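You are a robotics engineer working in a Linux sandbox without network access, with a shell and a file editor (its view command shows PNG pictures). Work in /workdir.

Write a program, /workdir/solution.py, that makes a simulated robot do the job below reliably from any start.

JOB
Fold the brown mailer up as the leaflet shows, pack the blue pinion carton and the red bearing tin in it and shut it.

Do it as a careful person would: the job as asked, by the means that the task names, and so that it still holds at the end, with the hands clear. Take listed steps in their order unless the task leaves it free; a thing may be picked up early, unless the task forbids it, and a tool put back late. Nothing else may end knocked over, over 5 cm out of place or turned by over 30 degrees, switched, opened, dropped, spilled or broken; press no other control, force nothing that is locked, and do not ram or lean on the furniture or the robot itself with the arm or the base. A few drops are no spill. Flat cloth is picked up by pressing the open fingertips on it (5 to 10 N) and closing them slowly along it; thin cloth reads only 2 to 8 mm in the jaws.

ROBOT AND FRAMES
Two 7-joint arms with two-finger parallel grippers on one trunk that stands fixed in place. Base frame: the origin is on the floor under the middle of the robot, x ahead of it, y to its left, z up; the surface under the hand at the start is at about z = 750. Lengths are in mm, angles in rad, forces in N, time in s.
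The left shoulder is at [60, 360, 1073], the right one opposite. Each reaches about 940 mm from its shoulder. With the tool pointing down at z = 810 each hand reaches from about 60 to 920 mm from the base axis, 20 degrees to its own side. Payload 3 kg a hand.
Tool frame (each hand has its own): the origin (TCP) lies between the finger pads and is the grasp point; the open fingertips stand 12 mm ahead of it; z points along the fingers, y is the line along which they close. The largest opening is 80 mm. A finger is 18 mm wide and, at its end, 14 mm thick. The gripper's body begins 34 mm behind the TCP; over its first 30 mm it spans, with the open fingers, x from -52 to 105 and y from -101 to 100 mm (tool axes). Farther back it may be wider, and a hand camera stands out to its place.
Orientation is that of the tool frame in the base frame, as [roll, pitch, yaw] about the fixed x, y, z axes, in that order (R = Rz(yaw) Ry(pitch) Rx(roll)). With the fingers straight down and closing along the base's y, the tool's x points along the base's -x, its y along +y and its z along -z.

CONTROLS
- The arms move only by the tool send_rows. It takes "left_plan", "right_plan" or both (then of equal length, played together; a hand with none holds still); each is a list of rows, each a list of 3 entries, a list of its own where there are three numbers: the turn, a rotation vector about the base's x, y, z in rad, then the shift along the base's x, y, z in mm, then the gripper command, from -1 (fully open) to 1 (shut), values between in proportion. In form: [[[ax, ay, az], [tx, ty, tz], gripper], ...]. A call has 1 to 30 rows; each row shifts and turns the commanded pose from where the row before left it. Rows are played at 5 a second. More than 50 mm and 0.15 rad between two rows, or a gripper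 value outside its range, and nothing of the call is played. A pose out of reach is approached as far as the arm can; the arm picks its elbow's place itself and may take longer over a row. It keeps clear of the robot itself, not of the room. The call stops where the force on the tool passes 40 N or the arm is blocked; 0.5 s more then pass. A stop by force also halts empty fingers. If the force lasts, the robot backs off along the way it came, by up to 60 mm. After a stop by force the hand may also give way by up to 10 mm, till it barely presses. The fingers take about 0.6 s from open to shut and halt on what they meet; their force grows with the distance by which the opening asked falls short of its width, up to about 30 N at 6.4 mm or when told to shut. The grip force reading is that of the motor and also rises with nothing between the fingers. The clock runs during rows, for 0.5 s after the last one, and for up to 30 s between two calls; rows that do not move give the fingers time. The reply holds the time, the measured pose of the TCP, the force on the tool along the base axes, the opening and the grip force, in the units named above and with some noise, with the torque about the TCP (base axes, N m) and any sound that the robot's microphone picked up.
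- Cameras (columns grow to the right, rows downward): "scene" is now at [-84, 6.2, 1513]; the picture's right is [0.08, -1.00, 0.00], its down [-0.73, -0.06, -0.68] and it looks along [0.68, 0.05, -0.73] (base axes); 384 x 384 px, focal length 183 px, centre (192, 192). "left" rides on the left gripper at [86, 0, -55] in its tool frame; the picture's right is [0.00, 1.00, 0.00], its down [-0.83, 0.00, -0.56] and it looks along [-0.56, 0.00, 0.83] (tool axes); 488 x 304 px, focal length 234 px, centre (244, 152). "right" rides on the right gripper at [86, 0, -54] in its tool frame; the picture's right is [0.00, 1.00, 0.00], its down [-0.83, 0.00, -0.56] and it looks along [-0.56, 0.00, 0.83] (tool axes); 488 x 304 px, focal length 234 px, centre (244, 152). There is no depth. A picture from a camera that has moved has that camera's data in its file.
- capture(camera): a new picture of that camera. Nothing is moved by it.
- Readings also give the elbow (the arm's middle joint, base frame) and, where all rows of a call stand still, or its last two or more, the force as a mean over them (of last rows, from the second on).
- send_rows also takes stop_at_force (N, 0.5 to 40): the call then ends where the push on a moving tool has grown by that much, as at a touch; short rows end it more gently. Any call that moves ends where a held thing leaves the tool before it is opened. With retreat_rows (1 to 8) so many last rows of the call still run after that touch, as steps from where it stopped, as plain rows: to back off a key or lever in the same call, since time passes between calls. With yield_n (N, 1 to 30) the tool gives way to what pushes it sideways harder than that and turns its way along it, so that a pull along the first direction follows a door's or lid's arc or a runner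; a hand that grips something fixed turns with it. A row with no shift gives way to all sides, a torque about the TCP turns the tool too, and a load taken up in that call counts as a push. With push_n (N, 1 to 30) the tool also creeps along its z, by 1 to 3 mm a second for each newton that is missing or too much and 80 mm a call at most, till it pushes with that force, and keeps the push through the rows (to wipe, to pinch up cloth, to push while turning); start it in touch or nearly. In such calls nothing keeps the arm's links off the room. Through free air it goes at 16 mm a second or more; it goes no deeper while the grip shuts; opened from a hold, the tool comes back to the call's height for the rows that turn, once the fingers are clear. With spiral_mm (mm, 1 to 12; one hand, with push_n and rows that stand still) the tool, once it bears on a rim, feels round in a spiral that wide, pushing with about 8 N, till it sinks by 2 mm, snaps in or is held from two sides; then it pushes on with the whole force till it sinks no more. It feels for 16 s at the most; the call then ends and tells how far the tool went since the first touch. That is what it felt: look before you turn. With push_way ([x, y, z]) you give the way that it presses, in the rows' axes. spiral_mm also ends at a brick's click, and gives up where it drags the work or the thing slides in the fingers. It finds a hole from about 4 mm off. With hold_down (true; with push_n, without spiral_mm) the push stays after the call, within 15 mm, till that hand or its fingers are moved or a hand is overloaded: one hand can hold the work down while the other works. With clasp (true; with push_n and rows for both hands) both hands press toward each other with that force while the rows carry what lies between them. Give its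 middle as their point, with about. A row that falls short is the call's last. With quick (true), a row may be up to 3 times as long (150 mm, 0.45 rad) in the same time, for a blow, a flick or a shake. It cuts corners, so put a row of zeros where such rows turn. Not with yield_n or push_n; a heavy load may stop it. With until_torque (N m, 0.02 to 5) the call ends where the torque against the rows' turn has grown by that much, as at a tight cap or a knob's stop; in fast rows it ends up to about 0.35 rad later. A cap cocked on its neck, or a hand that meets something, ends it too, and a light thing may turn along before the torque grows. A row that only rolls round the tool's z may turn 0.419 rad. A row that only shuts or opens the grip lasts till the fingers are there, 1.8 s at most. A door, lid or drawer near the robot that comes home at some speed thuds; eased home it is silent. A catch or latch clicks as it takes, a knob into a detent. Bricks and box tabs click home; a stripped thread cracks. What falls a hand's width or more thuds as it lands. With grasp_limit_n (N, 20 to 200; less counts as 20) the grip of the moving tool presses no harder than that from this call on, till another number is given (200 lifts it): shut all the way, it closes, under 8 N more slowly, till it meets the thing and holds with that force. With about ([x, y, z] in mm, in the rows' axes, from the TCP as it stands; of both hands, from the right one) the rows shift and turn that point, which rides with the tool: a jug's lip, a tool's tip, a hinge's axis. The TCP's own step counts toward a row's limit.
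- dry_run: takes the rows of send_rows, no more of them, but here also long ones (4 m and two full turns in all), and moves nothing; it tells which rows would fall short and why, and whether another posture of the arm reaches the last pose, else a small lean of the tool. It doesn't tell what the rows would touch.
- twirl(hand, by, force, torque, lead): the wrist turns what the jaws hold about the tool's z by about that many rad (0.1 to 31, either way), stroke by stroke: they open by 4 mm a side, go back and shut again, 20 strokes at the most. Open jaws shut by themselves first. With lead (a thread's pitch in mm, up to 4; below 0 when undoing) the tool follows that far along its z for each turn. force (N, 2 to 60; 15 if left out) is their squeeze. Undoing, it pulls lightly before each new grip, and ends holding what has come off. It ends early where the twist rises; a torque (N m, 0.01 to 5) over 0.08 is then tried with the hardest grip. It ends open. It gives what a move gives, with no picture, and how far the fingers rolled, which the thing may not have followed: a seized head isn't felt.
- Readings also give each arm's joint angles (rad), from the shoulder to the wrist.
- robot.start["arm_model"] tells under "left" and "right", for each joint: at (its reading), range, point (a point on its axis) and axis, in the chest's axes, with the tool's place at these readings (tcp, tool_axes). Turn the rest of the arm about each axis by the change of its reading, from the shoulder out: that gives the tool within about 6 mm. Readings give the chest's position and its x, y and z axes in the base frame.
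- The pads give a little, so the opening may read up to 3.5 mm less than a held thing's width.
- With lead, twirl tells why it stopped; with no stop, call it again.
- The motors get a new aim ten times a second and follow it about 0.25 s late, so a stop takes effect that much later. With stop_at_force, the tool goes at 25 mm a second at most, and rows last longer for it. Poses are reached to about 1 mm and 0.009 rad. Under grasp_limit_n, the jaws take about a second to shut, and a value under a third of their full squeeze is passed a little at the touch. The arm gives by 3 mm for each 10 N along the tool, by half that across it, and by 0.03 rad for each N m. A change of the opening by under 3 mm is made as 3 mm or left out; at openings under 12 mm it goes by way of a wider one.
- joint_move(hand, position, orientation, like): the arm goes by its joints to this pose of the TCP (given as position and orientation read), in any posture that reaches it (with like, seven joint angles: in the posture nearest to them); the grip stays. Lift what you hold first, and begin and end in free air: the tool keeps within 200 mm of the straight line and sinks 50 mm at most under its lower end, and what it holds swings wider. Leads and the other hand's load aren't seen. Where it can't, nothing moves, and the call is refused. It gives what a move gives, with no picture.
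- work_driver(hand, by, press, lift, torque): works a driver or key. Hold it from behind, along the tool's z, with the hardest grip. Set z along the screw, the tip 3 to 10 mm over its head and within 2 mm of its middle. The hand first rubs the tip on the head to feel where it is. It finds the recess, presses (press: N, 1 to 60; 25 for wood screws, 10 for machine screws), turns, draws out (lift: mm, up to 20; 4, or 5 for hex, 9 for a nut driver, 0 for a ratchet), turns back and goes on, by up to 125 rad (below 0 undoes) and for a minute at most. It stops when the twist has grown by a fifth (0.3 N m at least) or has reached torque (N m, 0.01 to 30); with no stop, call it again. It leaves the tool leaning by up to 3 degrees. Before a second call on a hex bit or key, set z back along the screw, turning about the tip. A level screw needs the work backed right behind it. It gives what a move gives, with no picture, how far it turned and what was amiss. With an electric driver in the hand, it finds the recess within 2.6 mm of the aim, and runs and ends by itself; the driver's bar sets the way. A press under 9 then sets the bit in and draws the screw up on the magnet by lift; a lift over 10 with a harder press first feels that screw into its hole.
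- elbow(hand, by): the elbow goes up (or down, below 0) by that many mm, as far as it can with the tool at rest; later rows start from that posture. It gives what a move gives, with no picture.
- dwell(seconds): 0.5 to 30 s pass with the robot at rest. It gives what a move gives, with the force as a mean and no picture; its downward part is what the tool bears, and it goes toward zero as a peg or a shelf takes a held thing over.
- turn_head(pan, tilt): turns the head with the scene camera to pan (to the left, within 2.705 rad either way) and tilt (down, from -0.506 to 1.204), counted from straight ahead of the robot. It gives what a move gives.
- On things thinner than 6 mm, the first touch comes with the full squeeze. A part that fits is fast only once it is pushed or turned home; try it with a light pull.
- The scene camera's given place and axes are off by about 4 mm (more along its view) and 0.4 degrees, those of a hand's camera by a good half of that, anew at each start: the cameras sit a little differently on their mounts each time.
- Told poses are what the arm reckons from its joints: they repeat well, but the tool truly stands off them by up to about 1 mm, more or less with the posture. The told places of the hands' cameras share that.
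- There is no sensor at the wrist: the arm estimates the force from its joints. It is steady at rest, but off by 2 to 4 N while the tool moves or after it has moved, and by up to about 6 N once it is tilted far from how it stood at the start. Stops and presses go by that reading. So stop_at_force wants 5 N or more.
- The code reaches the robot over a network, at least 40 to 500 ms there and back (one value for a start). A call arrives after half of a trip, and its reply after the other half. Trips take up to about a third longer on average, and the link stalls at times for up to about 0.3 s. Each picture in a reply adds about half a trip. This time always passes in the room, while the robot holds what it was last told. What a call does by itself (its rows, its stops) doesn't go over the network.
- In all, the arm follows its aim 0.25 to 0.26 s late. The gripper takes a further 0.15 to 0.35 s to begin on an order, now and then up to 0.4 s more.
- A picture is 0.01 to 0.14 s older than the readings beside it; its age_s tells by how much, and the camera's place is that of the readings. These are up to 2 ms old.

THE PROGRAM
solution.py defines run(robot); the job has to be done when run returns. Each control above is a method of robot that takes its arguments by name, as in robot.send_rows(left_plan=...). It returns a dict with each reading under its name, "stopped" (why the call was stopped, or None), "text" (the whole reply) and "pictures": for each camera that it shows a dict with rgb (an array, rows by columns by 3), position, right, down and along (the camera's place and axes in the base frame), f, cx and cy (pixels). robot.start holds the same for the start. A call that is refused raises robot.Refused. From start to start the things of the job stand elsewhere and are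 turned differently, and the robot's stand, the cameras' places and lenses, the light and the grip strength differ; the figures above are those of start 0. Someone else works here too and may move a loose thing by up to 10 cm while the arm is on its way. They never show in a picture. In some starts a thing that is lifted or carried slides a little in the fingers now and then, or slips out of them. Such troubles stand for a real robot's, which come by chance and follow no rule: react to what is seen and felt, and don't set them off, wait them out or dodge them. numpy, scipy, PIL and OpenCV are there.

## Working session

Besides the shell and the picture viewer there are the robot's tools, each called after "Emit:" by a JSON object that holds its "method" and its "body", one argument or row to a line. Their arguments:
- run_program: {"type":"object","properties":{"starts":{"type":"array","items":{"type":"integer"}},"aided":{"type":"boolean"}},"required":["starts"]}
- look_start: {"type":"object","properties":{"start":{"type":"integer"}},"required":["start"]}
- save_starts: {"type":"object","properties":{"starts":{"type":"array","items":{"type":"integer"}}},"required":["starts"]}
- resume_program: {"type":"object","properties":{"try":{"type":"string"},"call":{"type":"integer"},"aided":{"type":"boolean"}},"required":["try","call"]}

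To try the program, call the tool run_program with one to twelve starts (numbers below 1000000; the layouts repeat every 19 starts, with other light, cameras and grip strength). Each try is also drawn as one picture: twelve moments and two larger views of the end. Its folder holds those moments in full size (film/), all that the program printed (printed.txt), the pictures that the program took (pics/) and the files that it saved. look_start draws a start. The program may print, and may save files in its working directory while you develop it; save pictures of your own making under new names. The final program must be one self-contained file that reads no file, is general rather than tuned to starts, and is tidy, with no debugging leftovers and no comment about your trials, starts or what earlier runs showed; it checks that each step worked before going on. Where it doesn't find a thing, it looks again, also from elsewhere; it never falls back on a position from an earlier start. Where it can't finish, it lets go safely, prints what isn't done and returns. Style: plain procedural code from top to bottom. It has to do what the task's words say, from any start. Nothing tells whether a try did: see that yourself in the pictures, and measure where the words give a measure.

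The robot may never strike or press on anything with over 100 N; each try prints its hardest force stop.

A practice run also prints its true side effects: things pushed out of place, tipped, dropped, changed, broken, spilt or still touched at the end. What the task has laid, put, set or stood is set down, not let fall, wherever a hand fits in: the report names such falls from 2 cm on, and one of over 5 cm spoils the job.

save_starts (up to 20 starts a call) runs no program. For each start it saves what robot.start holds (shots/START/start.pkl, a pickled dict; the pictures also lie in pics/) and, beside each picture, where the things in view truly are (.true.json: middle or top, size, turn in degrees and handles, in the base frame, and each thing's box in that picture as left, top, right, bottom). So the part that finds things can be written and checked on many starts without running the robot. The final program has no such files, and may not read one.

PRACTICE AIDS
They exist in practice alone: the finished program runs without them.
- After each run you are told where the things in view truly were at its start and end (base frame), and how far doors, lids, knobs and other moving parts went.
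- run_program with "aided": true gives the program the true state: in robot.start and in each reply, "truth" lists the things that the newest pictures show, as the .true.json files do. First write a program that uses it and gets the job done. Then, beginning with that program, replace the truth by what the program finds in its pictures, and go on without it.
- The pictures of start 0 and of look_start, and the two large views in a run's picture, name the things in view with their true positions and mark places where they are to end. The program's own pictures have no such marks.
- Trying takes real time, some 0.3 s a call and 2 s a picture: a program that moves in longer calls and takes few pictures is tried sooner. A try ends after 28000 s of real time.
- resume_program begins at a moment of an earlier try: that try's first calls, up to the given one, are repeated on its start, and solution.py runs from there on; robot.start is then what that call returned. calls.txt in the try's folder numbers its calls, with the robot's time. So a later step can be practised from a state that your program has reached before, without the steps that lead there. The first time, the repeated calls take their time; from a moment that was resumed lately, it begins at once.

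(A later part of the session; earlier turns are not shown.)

```bash
cd /workdir; wc -l dev/*.py; cat dev/lib.py; cat dev/geo.py
```

```text
   46 dev/arm.py
   26 dev/e1.py
   36 dev/e10.py
   44 dev/e11.py
   25 dev/e12.py
    7 dev/e13.py
    8 dev/e14.py
   26 dev/e2.py
   18 dev/e3.py
   18 dev/e4.py
   34 dev/e5.py
   33 dev/e6.py
   34 dev/e7.py
   38 dev/e8.py
   50 dev/e9.py
   61 dev/geo.py
   25 dev/lay.py
  145 dev/lib.py
   39 dev/mock.py
   75 dev/model.py
   14 dev/mont.py
  102 dev/s1.py
  904 total
import numpy as np, json, pickle, re
from scipy.spatial.transform import Rotation as Rot
np.set_printoptions(precision=1,suppress=True,linewidth=200)
S={}
A=lambda *x: np.array(x,float)
def unit(v):
    v=np.array(v,float); return v/np.linalg.norm(v)
def log(*a):
    with open('log.txt','a') as f: print(*a,file=f)
def init(robot):
    setframe([0,0,750],0); S['robot']=robot; S['r']=robot.start; S['parts']={}; S['n']=0; S['pin']={}
    S['g']={h:(1-robot.start[h+'_finger_gap']/40 if robot.start[h+'_gripper_force']<3 else 1) for h in('left','right')}
    S['g']={h:float(np.clip(g,-1,1)) for h,g in S['g'].items()}
    S['cmd']={h:meas(h) for h in('left','right')}
    note(robot.start)
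def setframe(o,yaw):
    c,s=np.cos(yaw),np.sin(yaw); S['o']=np.array(o,float); S['M']=np.array([[c,-s,0],[s,c,0],[0,0,1]])
def note(r):
    S['r']={**S['r'],**r}
    S['now']={t['name']:t for t in r.get('truth',[])}
    S['parts'].update(S['now'])
def meas(h):
    r=S['r']; return np.array(r[h+'_position']), Rot.from_euler('xyz',r[h+'_orientation']).as_matrix()
def loc(p): return S['M'].T@(np.array(p)-S['o'])
def wor(p): return S['M']@np.array(p,float)+S['o']
def ori(z,x):
    z=unit(z); x=np.array(x,float); x=unit(x-z*(x@z)); return np.stack([x,np.cross(z,x),z],1)
SHORT={'front wall':'F','back wall':'B','left front ear':'lfe','right front ear':'rfe','left back ear':'lbe','right back ear':'rbe','left outer wall':'lO','left wall top':'lT','left inner wall':'lI','right outer wall':'rO','right wall top':'rT','right inner wall':'rI','lid':'Lid','tuck flap':'tuck','left lid wing':'lw','right lid wing':'rw'}
def state():
    s=''
    for k,v in SHORT.items():
        t=S['now'].get('brown mailer '+k)
        if t and abs(t['now'])>0.5: s+=' %s=%.0f'%(v,t['now'])
    t=S['now'].get('brown mailer')
    if t: s+=' | %.0f %.0f %.0f y%.0f t%s'%(*loc(t['centre']),t['yaw']+90-np.degrees(np.arctan2(S['M'][1,0],S['M'][0,0])),t['tilt'])
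    return s
def report(tag,hs):
    r=S['r']; s='%d %s t=%.0f'%(S['n'],tag,r['clock'])
    for h in hs:
        p,R=meas(h); s+=' %s p%s e%s F%s g%.1f'%(h[0],loc(p),S['M'].T@(p-S['cmd'][h][0]),S['M'].T@np.array(r[h+'_force']),r[h+'_finger_gap'])
    if r['stopped']: s+=' STOP '+str(r['stopped']).replace('(the readings are from after the stop)','').replace('the commanded pose is now the measured one','reset').replace('the force on the tool passed its','')
    ex=[l[l.find('(row'):][:60] if 'out of reach' in l else l for l in r['text'].split('\n') if not l.startswith(('left_','right_','clock','chest','head','left joints','right joints','truth','stops so far','stopped in'))]
    log(s+state(),*ex)
def call(name,**kw):
    S['n']+=1; r=getattr(S['robot'],name)(**kw); note(r)
    with open('calls.jsonl','a') as f: print(json.dumps({'n':S['n'],'name':name,'kw':kw,**{k:v for k,v in r.items() if k.startswith(('left_','right_'))}},default=list),file=f)
    return r
def rows_for(h,wps):
    p0,R0=S['cmd'][h]; g0=S['g'][h]; rows=[]
    for p,R,g in wps:
        rows.append([[float(x) for x in Rot.from_matrix(R@R0.T).as_rotvec()],[float(x) for x in p-p0],float(g)]); p0,R0=p,R
    return rows
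def go(tag='',step=40,turn=.14,still=0,retry=3,**kw):
    """left/right: list of (local TCP, local R, grip or None); same count when both"""
    plans={h:kw.pop(h) for h in('left','right') if h in kw}
    cur={h:(*S['cmd'][h],S['g'][h]) for h in plans}; out={h:[] for h in plans}
    for i in range(max(len(v) for v in plans.values())):
        tg={}
        for h,v in plans.items():
            w=v[min(i,len(v)-1)]
            tg[h]=(wor(w[0]),S['M']@w[1],w[2] if len(w)>2 and w[2] is not None else cur[h][2])
        rv={h:Rot.from_matrix(tg[h][1]@cur[h][1].T).as_rotvec() for h in plans}
        n=max(int(max(np.linalg.norm(tg[h][0]-cur[h][0])/step,np.linalg.norm(rv[h])/turn))+1 for h in plans)
        for h in plans:
            for k in range(1,n+1):
                out[h].append((cur[h][0]+(tg[h][0]-cur[h][0])*k/n,Rot.from_rotvec(rv[h]*k/n).as_matrix()@cur[h][1],tg[h][2]))
        cur=tg
    for h in plans: out[h]+=[out[h][-1]]*still
    N=len(out[h])
    if S.get('check',True):
        w=99
        for i in sorted(set(list(range(0,N,2))+[N-1])):
            q=[out[k][i] if k in out else (*S['cmd'][k],S['g'][k]) for k in('left','right')]
            w=min(w,clearance(*q))
        if w<12: log('   CLEARANCE',tag,w)
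        if w<3: raise RuntimeError('hands would meet at '+tag)
    tries=0
    while N:
        n=min(30,N)
        r=call('send_rows',**{h+'_plan':rows_for(h,out[h][:n]) for h in plans},**kw)
        for h in plans:
            p,R,g=out[h][n-1]; S['cmd'][h]=(p,R); S['g'][h]=g
        report(tag,list(plans))
        lim=r['stopped'] and 'limit' in r['stopped']
        if r['stopped'] or 'push_n' in kw:
            for h in (('left','right') if lim else plans): S['cmd'][h]=meas(h)
        if 'out of reach' in r['text']:
            for h in plans:
                if h+' hand out of reach' in r['text']: S['cmd'][h]=meas(h)
            S['short']=S.get('short',0)+1
            break
        if lim:
            for h in S['pin']:
                if h not in plans: repin(h)
            tries+=1
            if tries>retry: break
            k=max(0,int(re.search(r'row (\d+)',r['stopped']).group(1))-2)
            for h in plans: out[h]=out[h][k:]
            m=max(int(max(np.linalg.norm(out[h][0][0]-S['cmd'][h][0])/min(step,8),Rot.from_matrix(out[h][0][1]@S['cmd'][h][1].T).magnitude()/turn))+1 for h in plans)
            for h in plans:
                (p0,R0),(p,R,g)=S['cmd'][h],out[h][0]; w=Rot.from_matrix(R@R0.T).as_rotvec()
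                out[h]=[(p0+(p-p0)*j/m,Rot.from_rotvec(w*j/m).as_matrix()@R0,g) for j in range(1,m)]+out[h]
        elif r['stopped']: break
        else:
            for h in plans: out[h]=out[h][n:]
        N=len(out[list(plans)[0]])
    return r
def repin(h):
    p,R=S['pin'][h]; S['pin']={k:v for k,v in S['pin'].items() if k!=h}
    go('repin',**{h:[(loc(p),S['M'].T@R)]},step=2)
    S['pin'][h]=(p,R)
def here(h):
    p,R=S['cmd'][h]; return loc(p),S['M'].T@R
def snap(c):
    r=call('capture',camera=c); log('%d snap %s'%(S['n'],c)+state()); return r['pictures'][c]
CT=np.array([[0,1,0],[-.826,0,-.5636],[-.5636,0,.826]]).T
def campose(pos,at,down):
    al=unit(np.array(at,float)-pos); d=np.array(down,float); d=unit(d-al*(d@al))
    R=np.stack([np.cross(d,al),d,al],1)@CT.T
    u,_,vt=np.linalg.svd(R);R=u@vt
    return np.array(pos,float)-R@A(86,0,-55),R
MODEL={'':(0,0),'back wall':(51.5,0),'front wall':(-51.5,0),'left back ear':(82.8,80),'left front ear':(-82.8,80),'right back ear':(82.8,-80),'right front ear':(-82.8,-80),'left inner wall':(0,151.1),'right inner wall':(0,-151.1),'left lid wing':(160.6,72),'right lid wing':(160.6,-72),'left outer wall':(0,83.2),'right outer wall':(0,-83.2),'left wall top':(0,144.2),'right wall top':(0,-144.2),'lid':(112.5,0),'tuck flap':(212.1,0)}
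def truthframe():
    m=[];w=[]
    for k,v in MODEL.items():
        t=S['parts'].get(('brown mailer '+k).strip())
        if t: m.append(complex(*v)); w.append(complex(*t.get('pivot',t['centre'])[:2]))
    m=np.array(m);w=np.array(w); a=np.angle(np.sum((w-w.mean())*np.conj(m-m.mean()))); o=w.mean()-m.mean()*np.exp(1j*a)
    setframe([o.real,o.imag,750],a); log('frame',o.real,o.imag,a)
def tip(p,R): return np.array(p,float)-12*R[:,2],R
rad=np.radians
def tilted(lean,deg,x):
    """fingers point down, the hand leans by deg towards the horizontal direction lean; tool x as near to x as can be"""
    l=unit([lean[0],lean[1],0]); return ori(-np.sin(rad(deg))*l+A(0,0,-np.cos(rad(deg))),x)
def fverts(gap):
    return np.array([[sx*x,sy*(gap/2+y),z] for sx in(1,-1) for sy in(1,-1) for y in(0,14) for x,z in((8.8,12),)])
def low(R,gap=0): return -(fverts(gap)@R.T)[:,2].min()
def err(h): return S['M'].T@(meas(h)[0]-S['cmd'][h][0])
def land(h,u,v,z,R,g,press):
    gap=40*(1-g); l=low(R,gap)
    go('above',**{h:[(A(u,v,z+l+30),R,g),(A(u,v,z+l+3.5),R,g)]},still=2)
    e=err(h)
    go('land',**{h:[(A(u,v,z+l-press)-e,R,g)]},step=1,still=2)
    log('   contact z err',loc(meas(h)[0])[2]-l-z)
    return e,loc(meas(h)[0])[2]

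from scipy.spatial import cKDTree, ConvexHull
def _surf(v,d=6):
    v=np.array(v,float); out=[]
    for t in v[ConvexHull(v).simplices]:
        n=int(max(np.linalg.norm(t[i]-t[i-1]) for i in range(3))/d)+1
        out+=[t[0]+(t[1]-t[0])*i/n+(t[2]-t[0])*j/n for i in range(n+1) for j in range(n+1-i)]
    return np.unique(np.round(np.array(out)/4)*4,axis=0)
def _cyl(r,z0,z1): return [[r*np.cos(a),r*np.sin(a),z] for a in np.arange(12)*np.pi/6 for z in(z0,z1)]
BODYV=[[[sx*x,sy*y,z] for sx in(1,-1) for sy in(1,-1) for x,y,z in((20,60,-34),(16,100,-34),(20,103,-44),(32,60,-64),(22,103,-95),(32,50,-100))],
  [[93+a,b,-60+c] for a in(-18,18) for b in(-15,15) for c in(-18,18)],[[x,y,z+c] for x,z in((30,-88),(90,-62)) for y in(-6,6) for c in(-6,6)],
  _cyl(46,-105,-265),_cyl(40,-115,-150)+[[62,62,-115],[62,62,-150],[62,-62,-115],[62,-62,-150]]]
BODY=np.vstack([_surf(v) for v in BODYV])
FINGV=[[x*sx,y,z] for sx in(1,-1) for x,y,z in((8.8,0,12),(8.8,14,12),(10.5,0,-34),(10.5,26,-34),(10.5,26,-26))]
FING=_surf(FINGV,4)
def handpts(p,R,g):
    f=FING+A(0,20*(1-g),0); return np.vstack([BODY,f,f*A(1,-1,1)])@R.T+p
def clearance(a,b):
    return cKDTree(handpts(*a)).query(handpts(*b),distance_upper_bound=60)[0].min()
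def settle(spec,tag='settle',pre=(0,0,0)):
    """spec: hand -> (u,v,surface z,R,g,press mm). Lands the hands and presses."""
    hs=list(spec); T={h:A(s[0],s[1],s[2]+low(s[3],40*(1-s[4]))) for h,s in spec.items()}
    go('above',**{h:[(T[h]+A(0,0,25),spec[h][3],spec[h][4]),(T[h]+A(0,0,3),spec[h][3],spec[h][4])] for h in hs},still=2)
    e={h:err(h) for h in hs}
    for k in range(4):
        r=go(tag,**{h:[(T[h]-e[h]-A(0,0,min(1.5,spec[h][5])),spec[h][3],spec[h][4])] for h in hs},step=.7)
        if not r['stopped']: break
        for h in hs: e[h]=e[h]*0
    if max(s[5] for s in spec.values())>1.5:
        go('press',**{h:[(T[h]-e[h]-A(0,0,spec[h][5])+A(*pre),spec[h][3],spec[h][4])] for h in hs},step=2)
    return e
def variant():
    P=np.array([[379,-49],[529,60],[555,49],[437,77],[456,66],[434,-8],[526,-29],[375,25],[544,1],[551,0],[470,17],[567,-16],[439,-45],[474,-69],[470,34],[512,77],[558,-18],[412,-20],[423,59]])
    return int(np.argmin(np.linalg.norm(P-S['o'][:2],axis=1)))
def seek(h,p,R,g,tol=.35):
    """bring the measured TCP to p; returns the steady error"""
    for k in range(3):
        d=loc(meas(h)[0])-p
        if abs(d[2])<tol and np.linalg.norm(d)<1.2: break
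        go('seek',**{h:[(here(h)[0]-d,R,g)]},step=3,still=1)
    return err(h)
def corner(H,d,s,z,lean=0,g=.7,e=0,side=1):
    """finger pose with its inner tip corner at distance s along d from hinge point H and height z; side=1: camera outward"""
    d=unit([d[0],d[1],0]); R=tilted(d,lean,side*d)
    return A(H[0],H[1],z)+s*d-R@A(-8.8*side,0,12)-e,R,g
def onface(r,a): a=rad(a); return r*np.cos(a)+1.5*np.sin(a),1.5+r*np.sin(a)-1.5*np.cos(a)
def ang(n): 
    t=S['now'].get('brown mailer '+n); return t['now'] if t else None
def edge_lift(h,H,d,r0,z0,amax=50,bite=6,g=.7):
    p,R,_=corner(H,d,r0+3,z0+1.2,g=g)
    go('over',**{h:[(p+A(0,0,30),R,g),(p+A(0,0,2.5),R,g)]},still=1)
    e=seek(h,p,R,g)
    r=r0-bite
    go('bite',**{h:[corner(H,d,r,z0+1.2,g=g,e=e)]},step=2,still=1)
    go('lift',**{h:[corner(H,d,(r+max(0,a-20)/10)*np.cos(rad(a)),z0+1.2+r*np.sin(rad(a)),g=g,e=e) for a in [2,4,7,10,14,19,25,31,37,43,amax]]},step=9)
    return e
def catch(H,d,r0,e,g=.7,a0=50,aend=65):
    W=[corner(H,d,r0+4,r0*np.sin(rad(a0)),g=g,e=e),corner(H,d,r0+4,5,g=g,e=e)]
    for a in range(15,aend+1,10):
        s,z=onface(r0,a); W.append(corner(H,d,s,max(5,z-9),g=g,e=e))
    return W
```

```bash
cd /workdir; cat dev/model.py; cat dev/s1.py; cat dev/e14.py; cat dev/l.sh
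```

```text
# name: (parent, hinge point, outward direction)
TREE={'F':('',(-51.5,0),(-1,0)),'B':('',(51.5,0),(1,0)),'Lid':('B',(112.5,0),(1,0)),'tuck':('Lid',(212.1,0),(1,0))}
for _n,_s in(('l',1),('r',-1)):
    TREE.update({_n+'fe':('F',(-82.8,80*_s),(0,_s)),_n+'be':('B',(82.8,80*_s),(0,_s)),_n+'O':('',(0,83.2*_s),(0,_s)),
      _n+'T':(_n+'O',(0,144.2*_s),(0,_s)),_n+'I':(_n+'T',(0,151.1*_s),(0,_s)),_n+'w':('Lid',(160.6,72*_s),(0,_s))})
def fk(n,angles):
    if n=='': return np.eye(3),np.zeros(3)
    par,h,d=TREE[n]; R0,t0=fk(par,angles); h=A(*h,1.5)
    R=Rot.from_rotvec(np.cross(A(*d,0),A(0,0,1))*rad(angles.get(n,0))).as_matrix()
    return R0@R,R0@(h-R@h)+t0
def angles(): return {v:S['parts']['brown mailer '+k]['now'] for k,v in SHORT.items() if 'brown mailer '+k in S['parts']}
def truthframe():
    now={v:S['now']['brown mailer '+k] for k,v in SHORT.items() if 'brown mailer '+k in S['now']}
    an={k:t['now'] for k,t in now.items()}; m=[];w=[]
    def known(n): return n=='' or (n in an and known(TREE[n][0]))
    for k,t in now.items():
        if known(TREE[k][0]) and TREE[k][0] not in('Lid',):
            R,o=fk(TREE[k][0],an); m.append(complex(*(R@A(*TREE[k][1],1.5)+o)[:2])); w.append(complex(*t['pivot'][:2]))
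    if 'brown mailer' in S['now']: m.append(0j); w.append(complex(*S['now']['brown mailer']['centre'][:2]))
    m=np.array(m);w=np.array(w); a=np.angle(np.sum((w-w.mean())*np.conj(m-m.mean()))); o=w.mean()-m.mean()*np.exp(1j*a)
    setframe([o.real,o.imag,750],a); log('frame %.1f %.1f %.1f n=%d res %.1f'%(o.real,o.imag,np.degrees(a),len(m),np.abs(m*np.exp(1j*a)+o-w).max()))
def hold(t): call('dwell',seconds=t); log('%d  held'%S['n'],t,state())
def ev(a): return A(np.cos(rad(a)),0,np.sin(rad(a)))
def chain(b,l,t,v,r=27,x=(0,1,0),pull=0):
    p=A(51.5,v,1.5)+61*ev(b)+(99.6+pull)*ev(b+l)+r*ev(b+l+t)
    return p,ori(-ev(b+l+t),x),1
def lerp(a,b,n): return [np.array(a,float)+(np.array(b,float)-np.array(a,float))*k/n for k in range(1,n+1)]
def up(h,d=60,**k):
    p,R=here(h); go('up',**{h:[(p+A(0,0,d),R)]},**k)
def drag(y,yaw=0,dx=0):
    R=tilted([-1,0],12,[-1,0,0]); goal=[S['o'][0]+dx,y,750]
    go('pre',right=[(A(0,0,150),R,-1)],left=[(A(60,330,250),tilted([0,1],0,[-1,0,0]),.7)]); snap('right')
    for k in range(8):
        truthframe()
        if np.linalg.norm(S['o']-goal)<8 and abs(np.arctan2(S['M'][1,0],S['M'][0,0])-yaw)<.05: break
        settle({'right':(0,0,3,R,-1,2.2)})
        p,R=here('right'); setframe(goal,yaw)
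        go('drag',right=[(p,R)],step=6,turn=.03)
        up('right',15)
def force(h): return S['M'].T@np.array(S['r'][h+'_force'])
def G(gap): return 1-gap/40
def pin(h,u,v,z,R,gap,press=7,pre=(0,0,0)):
    settle({h:(u,v,z,R,G(gap),press)},pre=pre); S['pin'][h]=S['cmd'][h]
def unpin(h,d=60):
    S['pin'].pop(h); p,R=here(h); go('up',**{h:[(p+A(0,0,12),R)]},step=4); go('up',**{h:[(p+A(0,0,d),R)]})
def pry(h,H,d,r0,R,g,c,ok,aend=55,want=6,lean=0):
    """c: the point of the hand (tool axes) that takes the edge"""
    d3=A(*d,0); e=np.zeros(3)
    def P(s,z,l=0):
        Q=Rot.from_rotvec(np.cross(A(0,0,1),d3)*rad(l)).as_matrix()@R
        return A(*H,z)+s*d3-Q@c-e,Q,g
    z0=(R@c)[2]+low(R,40*(1-g))
    go('over',**{h:[P(r0+5,z0+30),P(r0+5,z0+3.5)]},still=1)
    e=err(h); f0=force(h)@d3
    go('touch',**{h:[P(r0+5,z0-1.5)]},step=1,retry=0)
    dz=loc(meas(h)[0])[2]-P(r0+5,z0)[0][2]-e[2]; log('   table at %.2f'%dz); z0+=np.clip(dz,-1.2,1.2)
    for n in range(4):
        go('ready',**{h:[P(r0+5,z0+1.1)]},step=2)
        e=seek(h,P(r0+5,z0+1.1)[0]+e,R,g)
        s=r0-2.5
        for k in range(3):
            go('bite',**{h:[P(r0+.5,z0+1.1),P(s,z0+.5)] if k==0 else [P(s,z0+.5)]},step=2.5); f=force(h)@d3-f0
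            if f>want-1.5 or k==2: break
            s-=min(3,(want-f)/2)
        arc=lambda a:((s-a/16)*np.cos(rad(a)),z0+(s-a/16)*np.sin(rad(a)),lean*a/aend)
        go('down',**{h:[P(s,z0-2.5)]},step=1,retry=0)
        go('lift',**{h:[P(*arc(a)) for a in [0,2,6,11,17,24,31,39,47,aend]]},step=10,retry=1)
        x,z,l=arc(aend)
        go('let',**{h:[P(r0*np.cos(rad(45)),r0*np.sin(rad(45))+2,l),P(r0*.87+4,r0*.5+4,l/2),P(r0+5,r0*.3),P(r0+5,z0+5)]},step=12)
        if ok(): break
    return e
def elbows(by=-60,hs=('left','right')):
    for h in hs: call('elbow',hand=h,by=by)
V=tilted([-1,0],0,[-1,0,0])

HAND={1:'left',-1:'right'}
def front_wall(over=133):
    g=.7
    Hd=tilted([1,0],20,[1,0,0])
    go('pre',right=[(A(-60,-100,100),V,g),(A(-125,-30,60),V,g)],left=[(A(100,200,150),tilted([1,0],5,[0,1,0]),-1),(A(33,20,60),Hd,-1)]); snap('right'); truthframe()
    elbows()
    pin('left',33,15,3,Hd,80,8,pre=(-2,0,0))
    H,d,r0=(-51.5,-30),(-1,0),60.5
    e=pry('right',H,d,r0,V,g,A(-8.8,0,12),lambda:angles().get('F',30)>18,lean=15)
    Q=lambda a,r=48,l=20: corner(H,d,*onface(r,a),lean=l,e=e)
    go('fold',right=[corner(H,d,56,8,lean=5,e=e),corner(H,d,50,16,lean=12,e=e)]+[Q(a) for a in np.linspace(35,over,8)],step=12)
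    hold(4)
    go('back',right=[Q(a) for a in np.linspace(over,70,5)]+[corner(H,d,35,55,lean=20,e=e),corner(H,d,40,110,lean=20,e=e)],step=14,still=2)
    unpin('left',70)
def wing_pose(b,dr,side=1,back=0,gap=0):
    s=ev(dr); vv=A(0,side,0); z=-(np.cos(rad(35))*s+np.sin(rad(35))*vv)
    return A(51.5,0,1.5)+61*ev(b)+58*s+103*vv-back*z,ori(z,vv),G(gap)
def back_wall(over=135):
    R=tilted([1,0],2.4,[0,1,0])
    go('pre',left=[(A(120,100,130),tilted([1,0],10,[1,1,0]),-1),(A(230,0,120),R,-1)],right=[(A(-100,-30,130),V,-.6),(A(-30,-30,130),V,-.6)]); snap('left'); truthframe()
    pin('right',-30,-35,3,tilted([-1,0],7,[-1,0,0]),64,8,pre=(1,0,0))
    e=pry('left',(212.1,-10),(1,0),55,R,-1,A(0,40,12),lambda:angles().get('tuck',30)>18)
    v=40
    pad=lambda s,z,v:(A(212.1+s,v,z)-R@A(0,40,12)-e,R,-1)
    go('fold',left=[pad(60,8,20),pad(52,8,20),pad(46,16,20)]+[pad(*onface(44,a),20) for a in np.linspace(38,102,6)],step=12); hold(1.5)
    truthframe()
    R2=tilted([1,0],8,[0,1,0]); p=chain(0,0,82,v)[0]-e
    go('in',left=[pad(36,34,20),(p,R2,-1)],step=12)
    go('shut',left=[(p,R2,g) for g in (-.6,-.2,.1,.4,.6,.7,.8,.9,1)],still=3)
    def path(tag,keys,n=6,**k):
        W=[]
        for a,b in zip(keys,keys[1:]):
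            for q in lerp(a,b,n):
                p,R,g=chain(q[0],q[1],q[2]-q[0]-q[1],v); W.append((p-e,R,g))
        return go(tag,left=W,step=20,**k)
    path('up',[(0,0,82),(3,12,85),(40,16,85),(70,15,75)],n=5); hold(3)
    path('down',[(70,15,75),(42,6,72)])
    p,R,_=chain(42,6,24,v)
    go('open',left=[(p,R,0)],still=3); truthframe()
    go('off',left=[(p-50*R[:,2],R,-1),wing_pose(40,48,back=110,gap=80),wing_pose(40,48,back=55,gap=80)])
    go('wing',left=[wing_pose(40,48,gap=80)],step=15)
    go('shut',left=[wing_pose(40,48,gap=g) for g in(60,40,25,15,8,0)],still=4)
    go('z',left=[wing_pose(*q) for q in lerp((40,48),(over,48),14)],step=10); hold(4)
    go('back',left=[wing_pose(*q) for q in lerp((over,48),(78,38),7)],step=12)
    go('open',left=[wing_pose(78,38,gap=60)],still=3)
    go('off',left=[wing_pose(78,38,gap=60,back=60)])
    unpin('right',110)
def ear(s,k,W0,emax=165):
    """s: side; k: -1 front, 1 back"""
    h=HAND[s]; R=tilted([0,s],15 if k<0 else 0,[-1,0,0])
    def P(e,z,W,w=42):
        c,sn=np.cos(rad(e)),np.sin(rad(e)); uh=51.5+(z-1.5)/np.tan(rad(W))
        n=w*sn-1.5*c+(-9 if e<=90 else 9); v=80+w*c+1.5*sn+14
        return A(k*(uh-n),s*v,z)-12*R[:,2],R,1
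    out=51.5+58/np.tan(rad(W0))+15
    go('pre',**{h:[(A(k*out,s*165,130),R,1),(A(k*out,s*165,48),R,1),(A(k*out,s*130,48),R,1)]},step=25)
    if k>0: W=[P(10,36,W0,34),P(30,36,W0+5,35),P(50,33,W0+8,37),P(70,28,W0+8,40),P(90,23,W0+5,42),P(110,22,W0,31),P(130,22,W0-5,38),P(150,22,W0-10,42),P(emax,22,W0-15,42)]
    else: W=[P(e,34,W0,w) for e,w in((10,34),(30,35),(50,37),(70,40),(90,42),(110,31),(130,38),(150,41),(emax,41))]
    go('ear',**{h:W[:5]},step=12)
    go('ear',**{h:W[5:]},step=12); hold(3)
    go('back',**{h:W[-2:3:-1]+[(W[4][0]+A(0,s*14,0),R,1),(W[4][0]+A(0,s*20,75),R,1)]},step=16,still=1)
def ears(s):
    h=HAND[s]
    go('pre',**{h:[(A(-20,s*165,150),V,1)]}); snap(h); truthframe()
    grip_front(-s); truthframe()
    ear(s,-1,87); ear(s,1,max(angles().get('B',0),50))
def grip_front(s):
    h=HAND[s]; R=Rot.from_rotvec([0,-rad(3),0]).as_matrix()@tilted([0,s],35,[0,s,0]); p=A(-54.2,s*55,54)
    go('pre',**{h:[(p+A(-8,s*15,75),R,G(60)),(p+A(-8,0,0),R,G(60))]},step=25)
    go('hold',**{h:[(p+A(-8+2*i,0,0),R,G(g)) for i,g in enumerate((45,30,20,10,0))]},still=4)
    go('hold',**{h:[(p-A(0,0,4),R,1)]},step=2); S['pin'][h]=S['cmd'][h]
def let_front(s):
    h=HAND[s]; S['pin'].pop(h); p,R=here(h)
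    go('let',**{h:[(p+A(0,0,4),R,1),(p+A(0,0,4),R,G(40))]},still=3)
    go('up',**{h:[(p+A(0,s*30,90),R,G(40))]})
def side_point(O,D,r):
    """point of the inner wall's outer face: outer wall angle, inner wall direction"""
    f=lambda a:A(np.cos(rad(a)),np.sin(rad(a)))
    return A(83.2,1.5)+61*f(O)+6.9*f((O+D)/2)+r*f(D)+1.5*f(D-90)
def raise_side(s):
    h=HAND[s]; g=.7; u=-28; R=tilted([0,s],0,[0,s,0])
    go('pre',**{h:[(A(u,s*222,110),R,g)]}); snap(h); truthframe()
    H,d=(u,s*147.6),(0,s)
    e=pry(h,H,d,63.5,R,g,A(-8.8,0,12),lambda:angles().get(h[0]+'I',30)+angles().get(h[0]+'T',0)>16,lean=10,aend=62)
    def Q(v,z,l): return corner((u,0),d,v,z,lean=l,e=e)
    W=[Q(209,6,5),Q(203,13,12),Q(192,21,18),Q(170,27,20),Q(145,31,20),Q(125,38,20),Q(105,46,20),Q(88,48,20)]
    go('fold',**{h:W},step=12); hold(2)
    go('back',**{h:[Q(110,46,20),Q(170,60,20),Q(185,140,10)]},step=20,still=1)
def two(s,v,z,lean,gap,u=0):
    """the outer finger's tip corner at (v,z)"""
    R=tilted([0,s],lean,[-1,0,0])
    return A(u,s*v,z)-R@A(0,s*gap/2,12),R,G(gap)
def roll_side(s):
    h=HAND[s]; T=lambda *a:two(s,*a)
    go('pre',**{h:[T(215,110,30,55),T(215,50,35,55)]},step=25)
    go('roll',**{h:[T(170,50,40,55),T(135,48,45,55),T(110,48,45,55),T(86,50,45,55)]},step=10,still=1)
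    go('roll',**{h:[T(86,48,25,52),T(86,45,5,48),T(86,34,0,45)]},step=5,turn=.08,still=1)
    go('roll',**{h:[T(86,24,0,42)]},step=5,still=1)
    go('pinch',**{h:[T(86,24,0,g) for g in(36,30,24,18)]},still=3)
    go('pinch',**{h:[T(85,24,0,12)]},still=3)
    go('pinch',**{h:[(T(85,24,0,10)[0],V,1)]},still=4)

def run(robot):
    init(robot); truthframe()
    front_wall()
    back_wall()
    go('pre',left=[(A(100,200,200),tilted([0,1],10,[0,1,0]),1),(A(0,200,180),tilted([0,1],10,[0,1,0]),1)])
    ears(-1); let_front(1); go('pre',left=[(A(-40,200,160),V,1)]); ears(1)
    raise_side(1); snap('scene'); roll_side(1); snap('left'); hold(10)
#!/bin/bash
# l.sh run start [regex]
f=$(ls -d /workdir/runs/$(printf %03d $1)_start$2)/log.txt
grep -vE " (pre|above|settle|seek|over) t=" $f | grep -E "${3:-.}" | sed -E 's/ +/ /g; s/\[ /[/g; s/ \]/]/g; s/ e\[[^]]*\]//g; s/\.[0-9]([] ])/\1/g' | cut -c1-170
```

Emit:
{"method": "run_program", "body": {
  "starts": [5],
  "aided": true
}}

```text
start 5: the program ran to its end; ended at 312 s after 117 calls; force stops 0; side effects: spares mailer front is still touched; spares mailer left front ear is still touched; picture: runs/022_start5/film.png
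truly, at the start (base frame, mm): brown mailer middle [434.0, -8.0, 751.0], turned -94.0 degrees; blue pinion carton middle [538.0, 269.0, 759.0], turned 21.0 degrees; brown mailer inside top [438.0, -8.0, 753.0], turned -94.0 degrees; red bearing tin middle [535.0, -203.0, 758.0], turned -56.0 degrees; brown mailer left inner wall middle [447.0, 172.0, 751.0], turned to -0.0 degrees (shut 90.0, open 0.0); brown mailer left wall top middle [444.0, 140.0, 751.0], turned to -0.0 degrees (shut 90.0, open 0.0); brown mailer left back ear middle [521.0, 89.0, 751.0], turned to 0.0 degrees (shut 90.0, open 0.0); brown mailer left outer wall middle [442.0, 106.0, 751.0], turned to -0.0 degrees (shut 90.0, open 0.0); brown mailer left lid wing middle [603.0, 75.0, 751.0], turned to 0.0 degrees (shut 90.0, open 0.0); brown mailer right lid wing middle [589.0, -113.0, 751.0], turned to 0.0 degrees (shut 90.0, open 0.0); parts scale middle [665.0, -500.0, 759.0], turned -90.0 degrees; yellow club t-shirt middle [511.0, 462.0, 802.0], its own corners (two of the hem, then the upper outer ends) [[631.0, 483.0, 805.0], [628.0, 418.0, 800.0], [541.0, 391.0, 801.0], [545.0, 534.0, 803.0]], the middle of its top edge [636.0, 462.0, 799.0], 27% lying open; brown mailer right back ear middle [507.0, -116.0, 751.0], turned to 0.0 degrees (shut 90.0, open 0.0); brown mailer right inner wall middle [421.0, -188.0, 751.0], turned to -0.0 degrees (shut 90.0, open 0.0); brown mailer left front ear middle [361.0, 100.0, 751.0], turned to -0.0 degrees (shut 90.0, open 0.0); folded yellow club t-shirt middle [531.0, 469.0, 781.0], turned -89.0 degrees
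truly, at the end (base frame, mm): brown mailer middle [433.0, -7.0, 751.0], turned -93.0 degrees; brown mailer inside top [437.0, -7.0, 753.0], turned -93.0 degrees; brown mailer left front ear middle [407.0, 73.0, 782.0], turned to 92.9 degrees (shut 90.0, open 0.0); brown mailer right front ear middle [399.0, -83.0, 782.0], turned to 96.1 degrees (shut 90.0, open 0.0); brown mailer left back ear middle [488.0, 66.0, 788.0], turned to 99.9 degrees (shut 90.0, open 0.0); brown mailer left outer wall middle [439.0, 107.0, 752.0], turned to 0.2 degrees (shut 90.0, open 0.0); brown mailer front wall middle [380.0, -4.0, 782.0], turned to 86.6 degrees (shut 90.0, open 0.0); brown mailer left wall top middle [441.0, 140.0, 752.0], turned to 1.4 degrees (shut 90.0, open 0.0); brown mailer left inner wall middle [442.0, 150.0, 781.0], turned to 76.2 degrees (shut 90.0, open 0.0); brown mailer right outer wall middle [427.0, -121.0, 752.0], turned to 0.1 degrees (shut 90.0, open 0.0); brown mailer back wall middle [503.0, -11.0, 776.0], turned to 54.2 degrees (shut 90.0, open 0.0); brown mailer right back ear middle [480.0, -87.0, 788.0], turned to 97.0 degrees (shut 90.0, open 0.0); brown mailer left lid wing middle [575.0, 80.0, 805.0], turned to -1.3 degrees (shut 90.0, open 0.0); brown mailer right inner wall middle [424.0, -188.0, 752.0], turned to -0.0 degrees (shut 90.0, open 0.0); brown mailer lid middle [570.0, -14.0, 805.0], turned to -49.4 degrees (shut 90.0, open 0.0); brown mailer right lid wing middle [565.0, -109.0, 805.0], turned to -1.3 degrees (shut 90.0, open 0.0)
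truly, parts that move: brown mailer left inner wall turns from 90 (shut) to 0 (open) degrees: -0 at the start, -0 to 133.2 on the way, 76.2 at the end; brown mailer left wall top turns from 90 (shut) to 0 (open) degrees: -0 at the start, -1.1 to 8.7 on the way, 1.4 at the end; brown mailer left back ear turns from 90 (shut) to 0 (open) degrees: 0 at the start, 0 to 172 on the way, 99.9 at the end; brown mailer left outer wall turns from 90 (shut) to 0 (open) degrees: -0 at the start, -0.1 to 4.8 on the way, 0.2 at the end; brown mailer left lid wing turns from 90 (shut) to 0 (open) degrees: 0 at the start, -1.4 to 0.1 on the way, -1.3 at the end; brown mailer right lid wing turns from 90 (shut) to 0 (open) degrees: 0 at the start, -1.5 to 0 on the way, -1.3 at the end; brown mailer right back ear turns from 90 (shut) to 0 (open) degrees: 0 at the start, 0 to 167.7 on the way, 97 at the end; brown mailer right inner wall turns from 90 (shut) to 0 (open) degrees: -0 at the start, -0 to -0 on the way, -0 at the end
```

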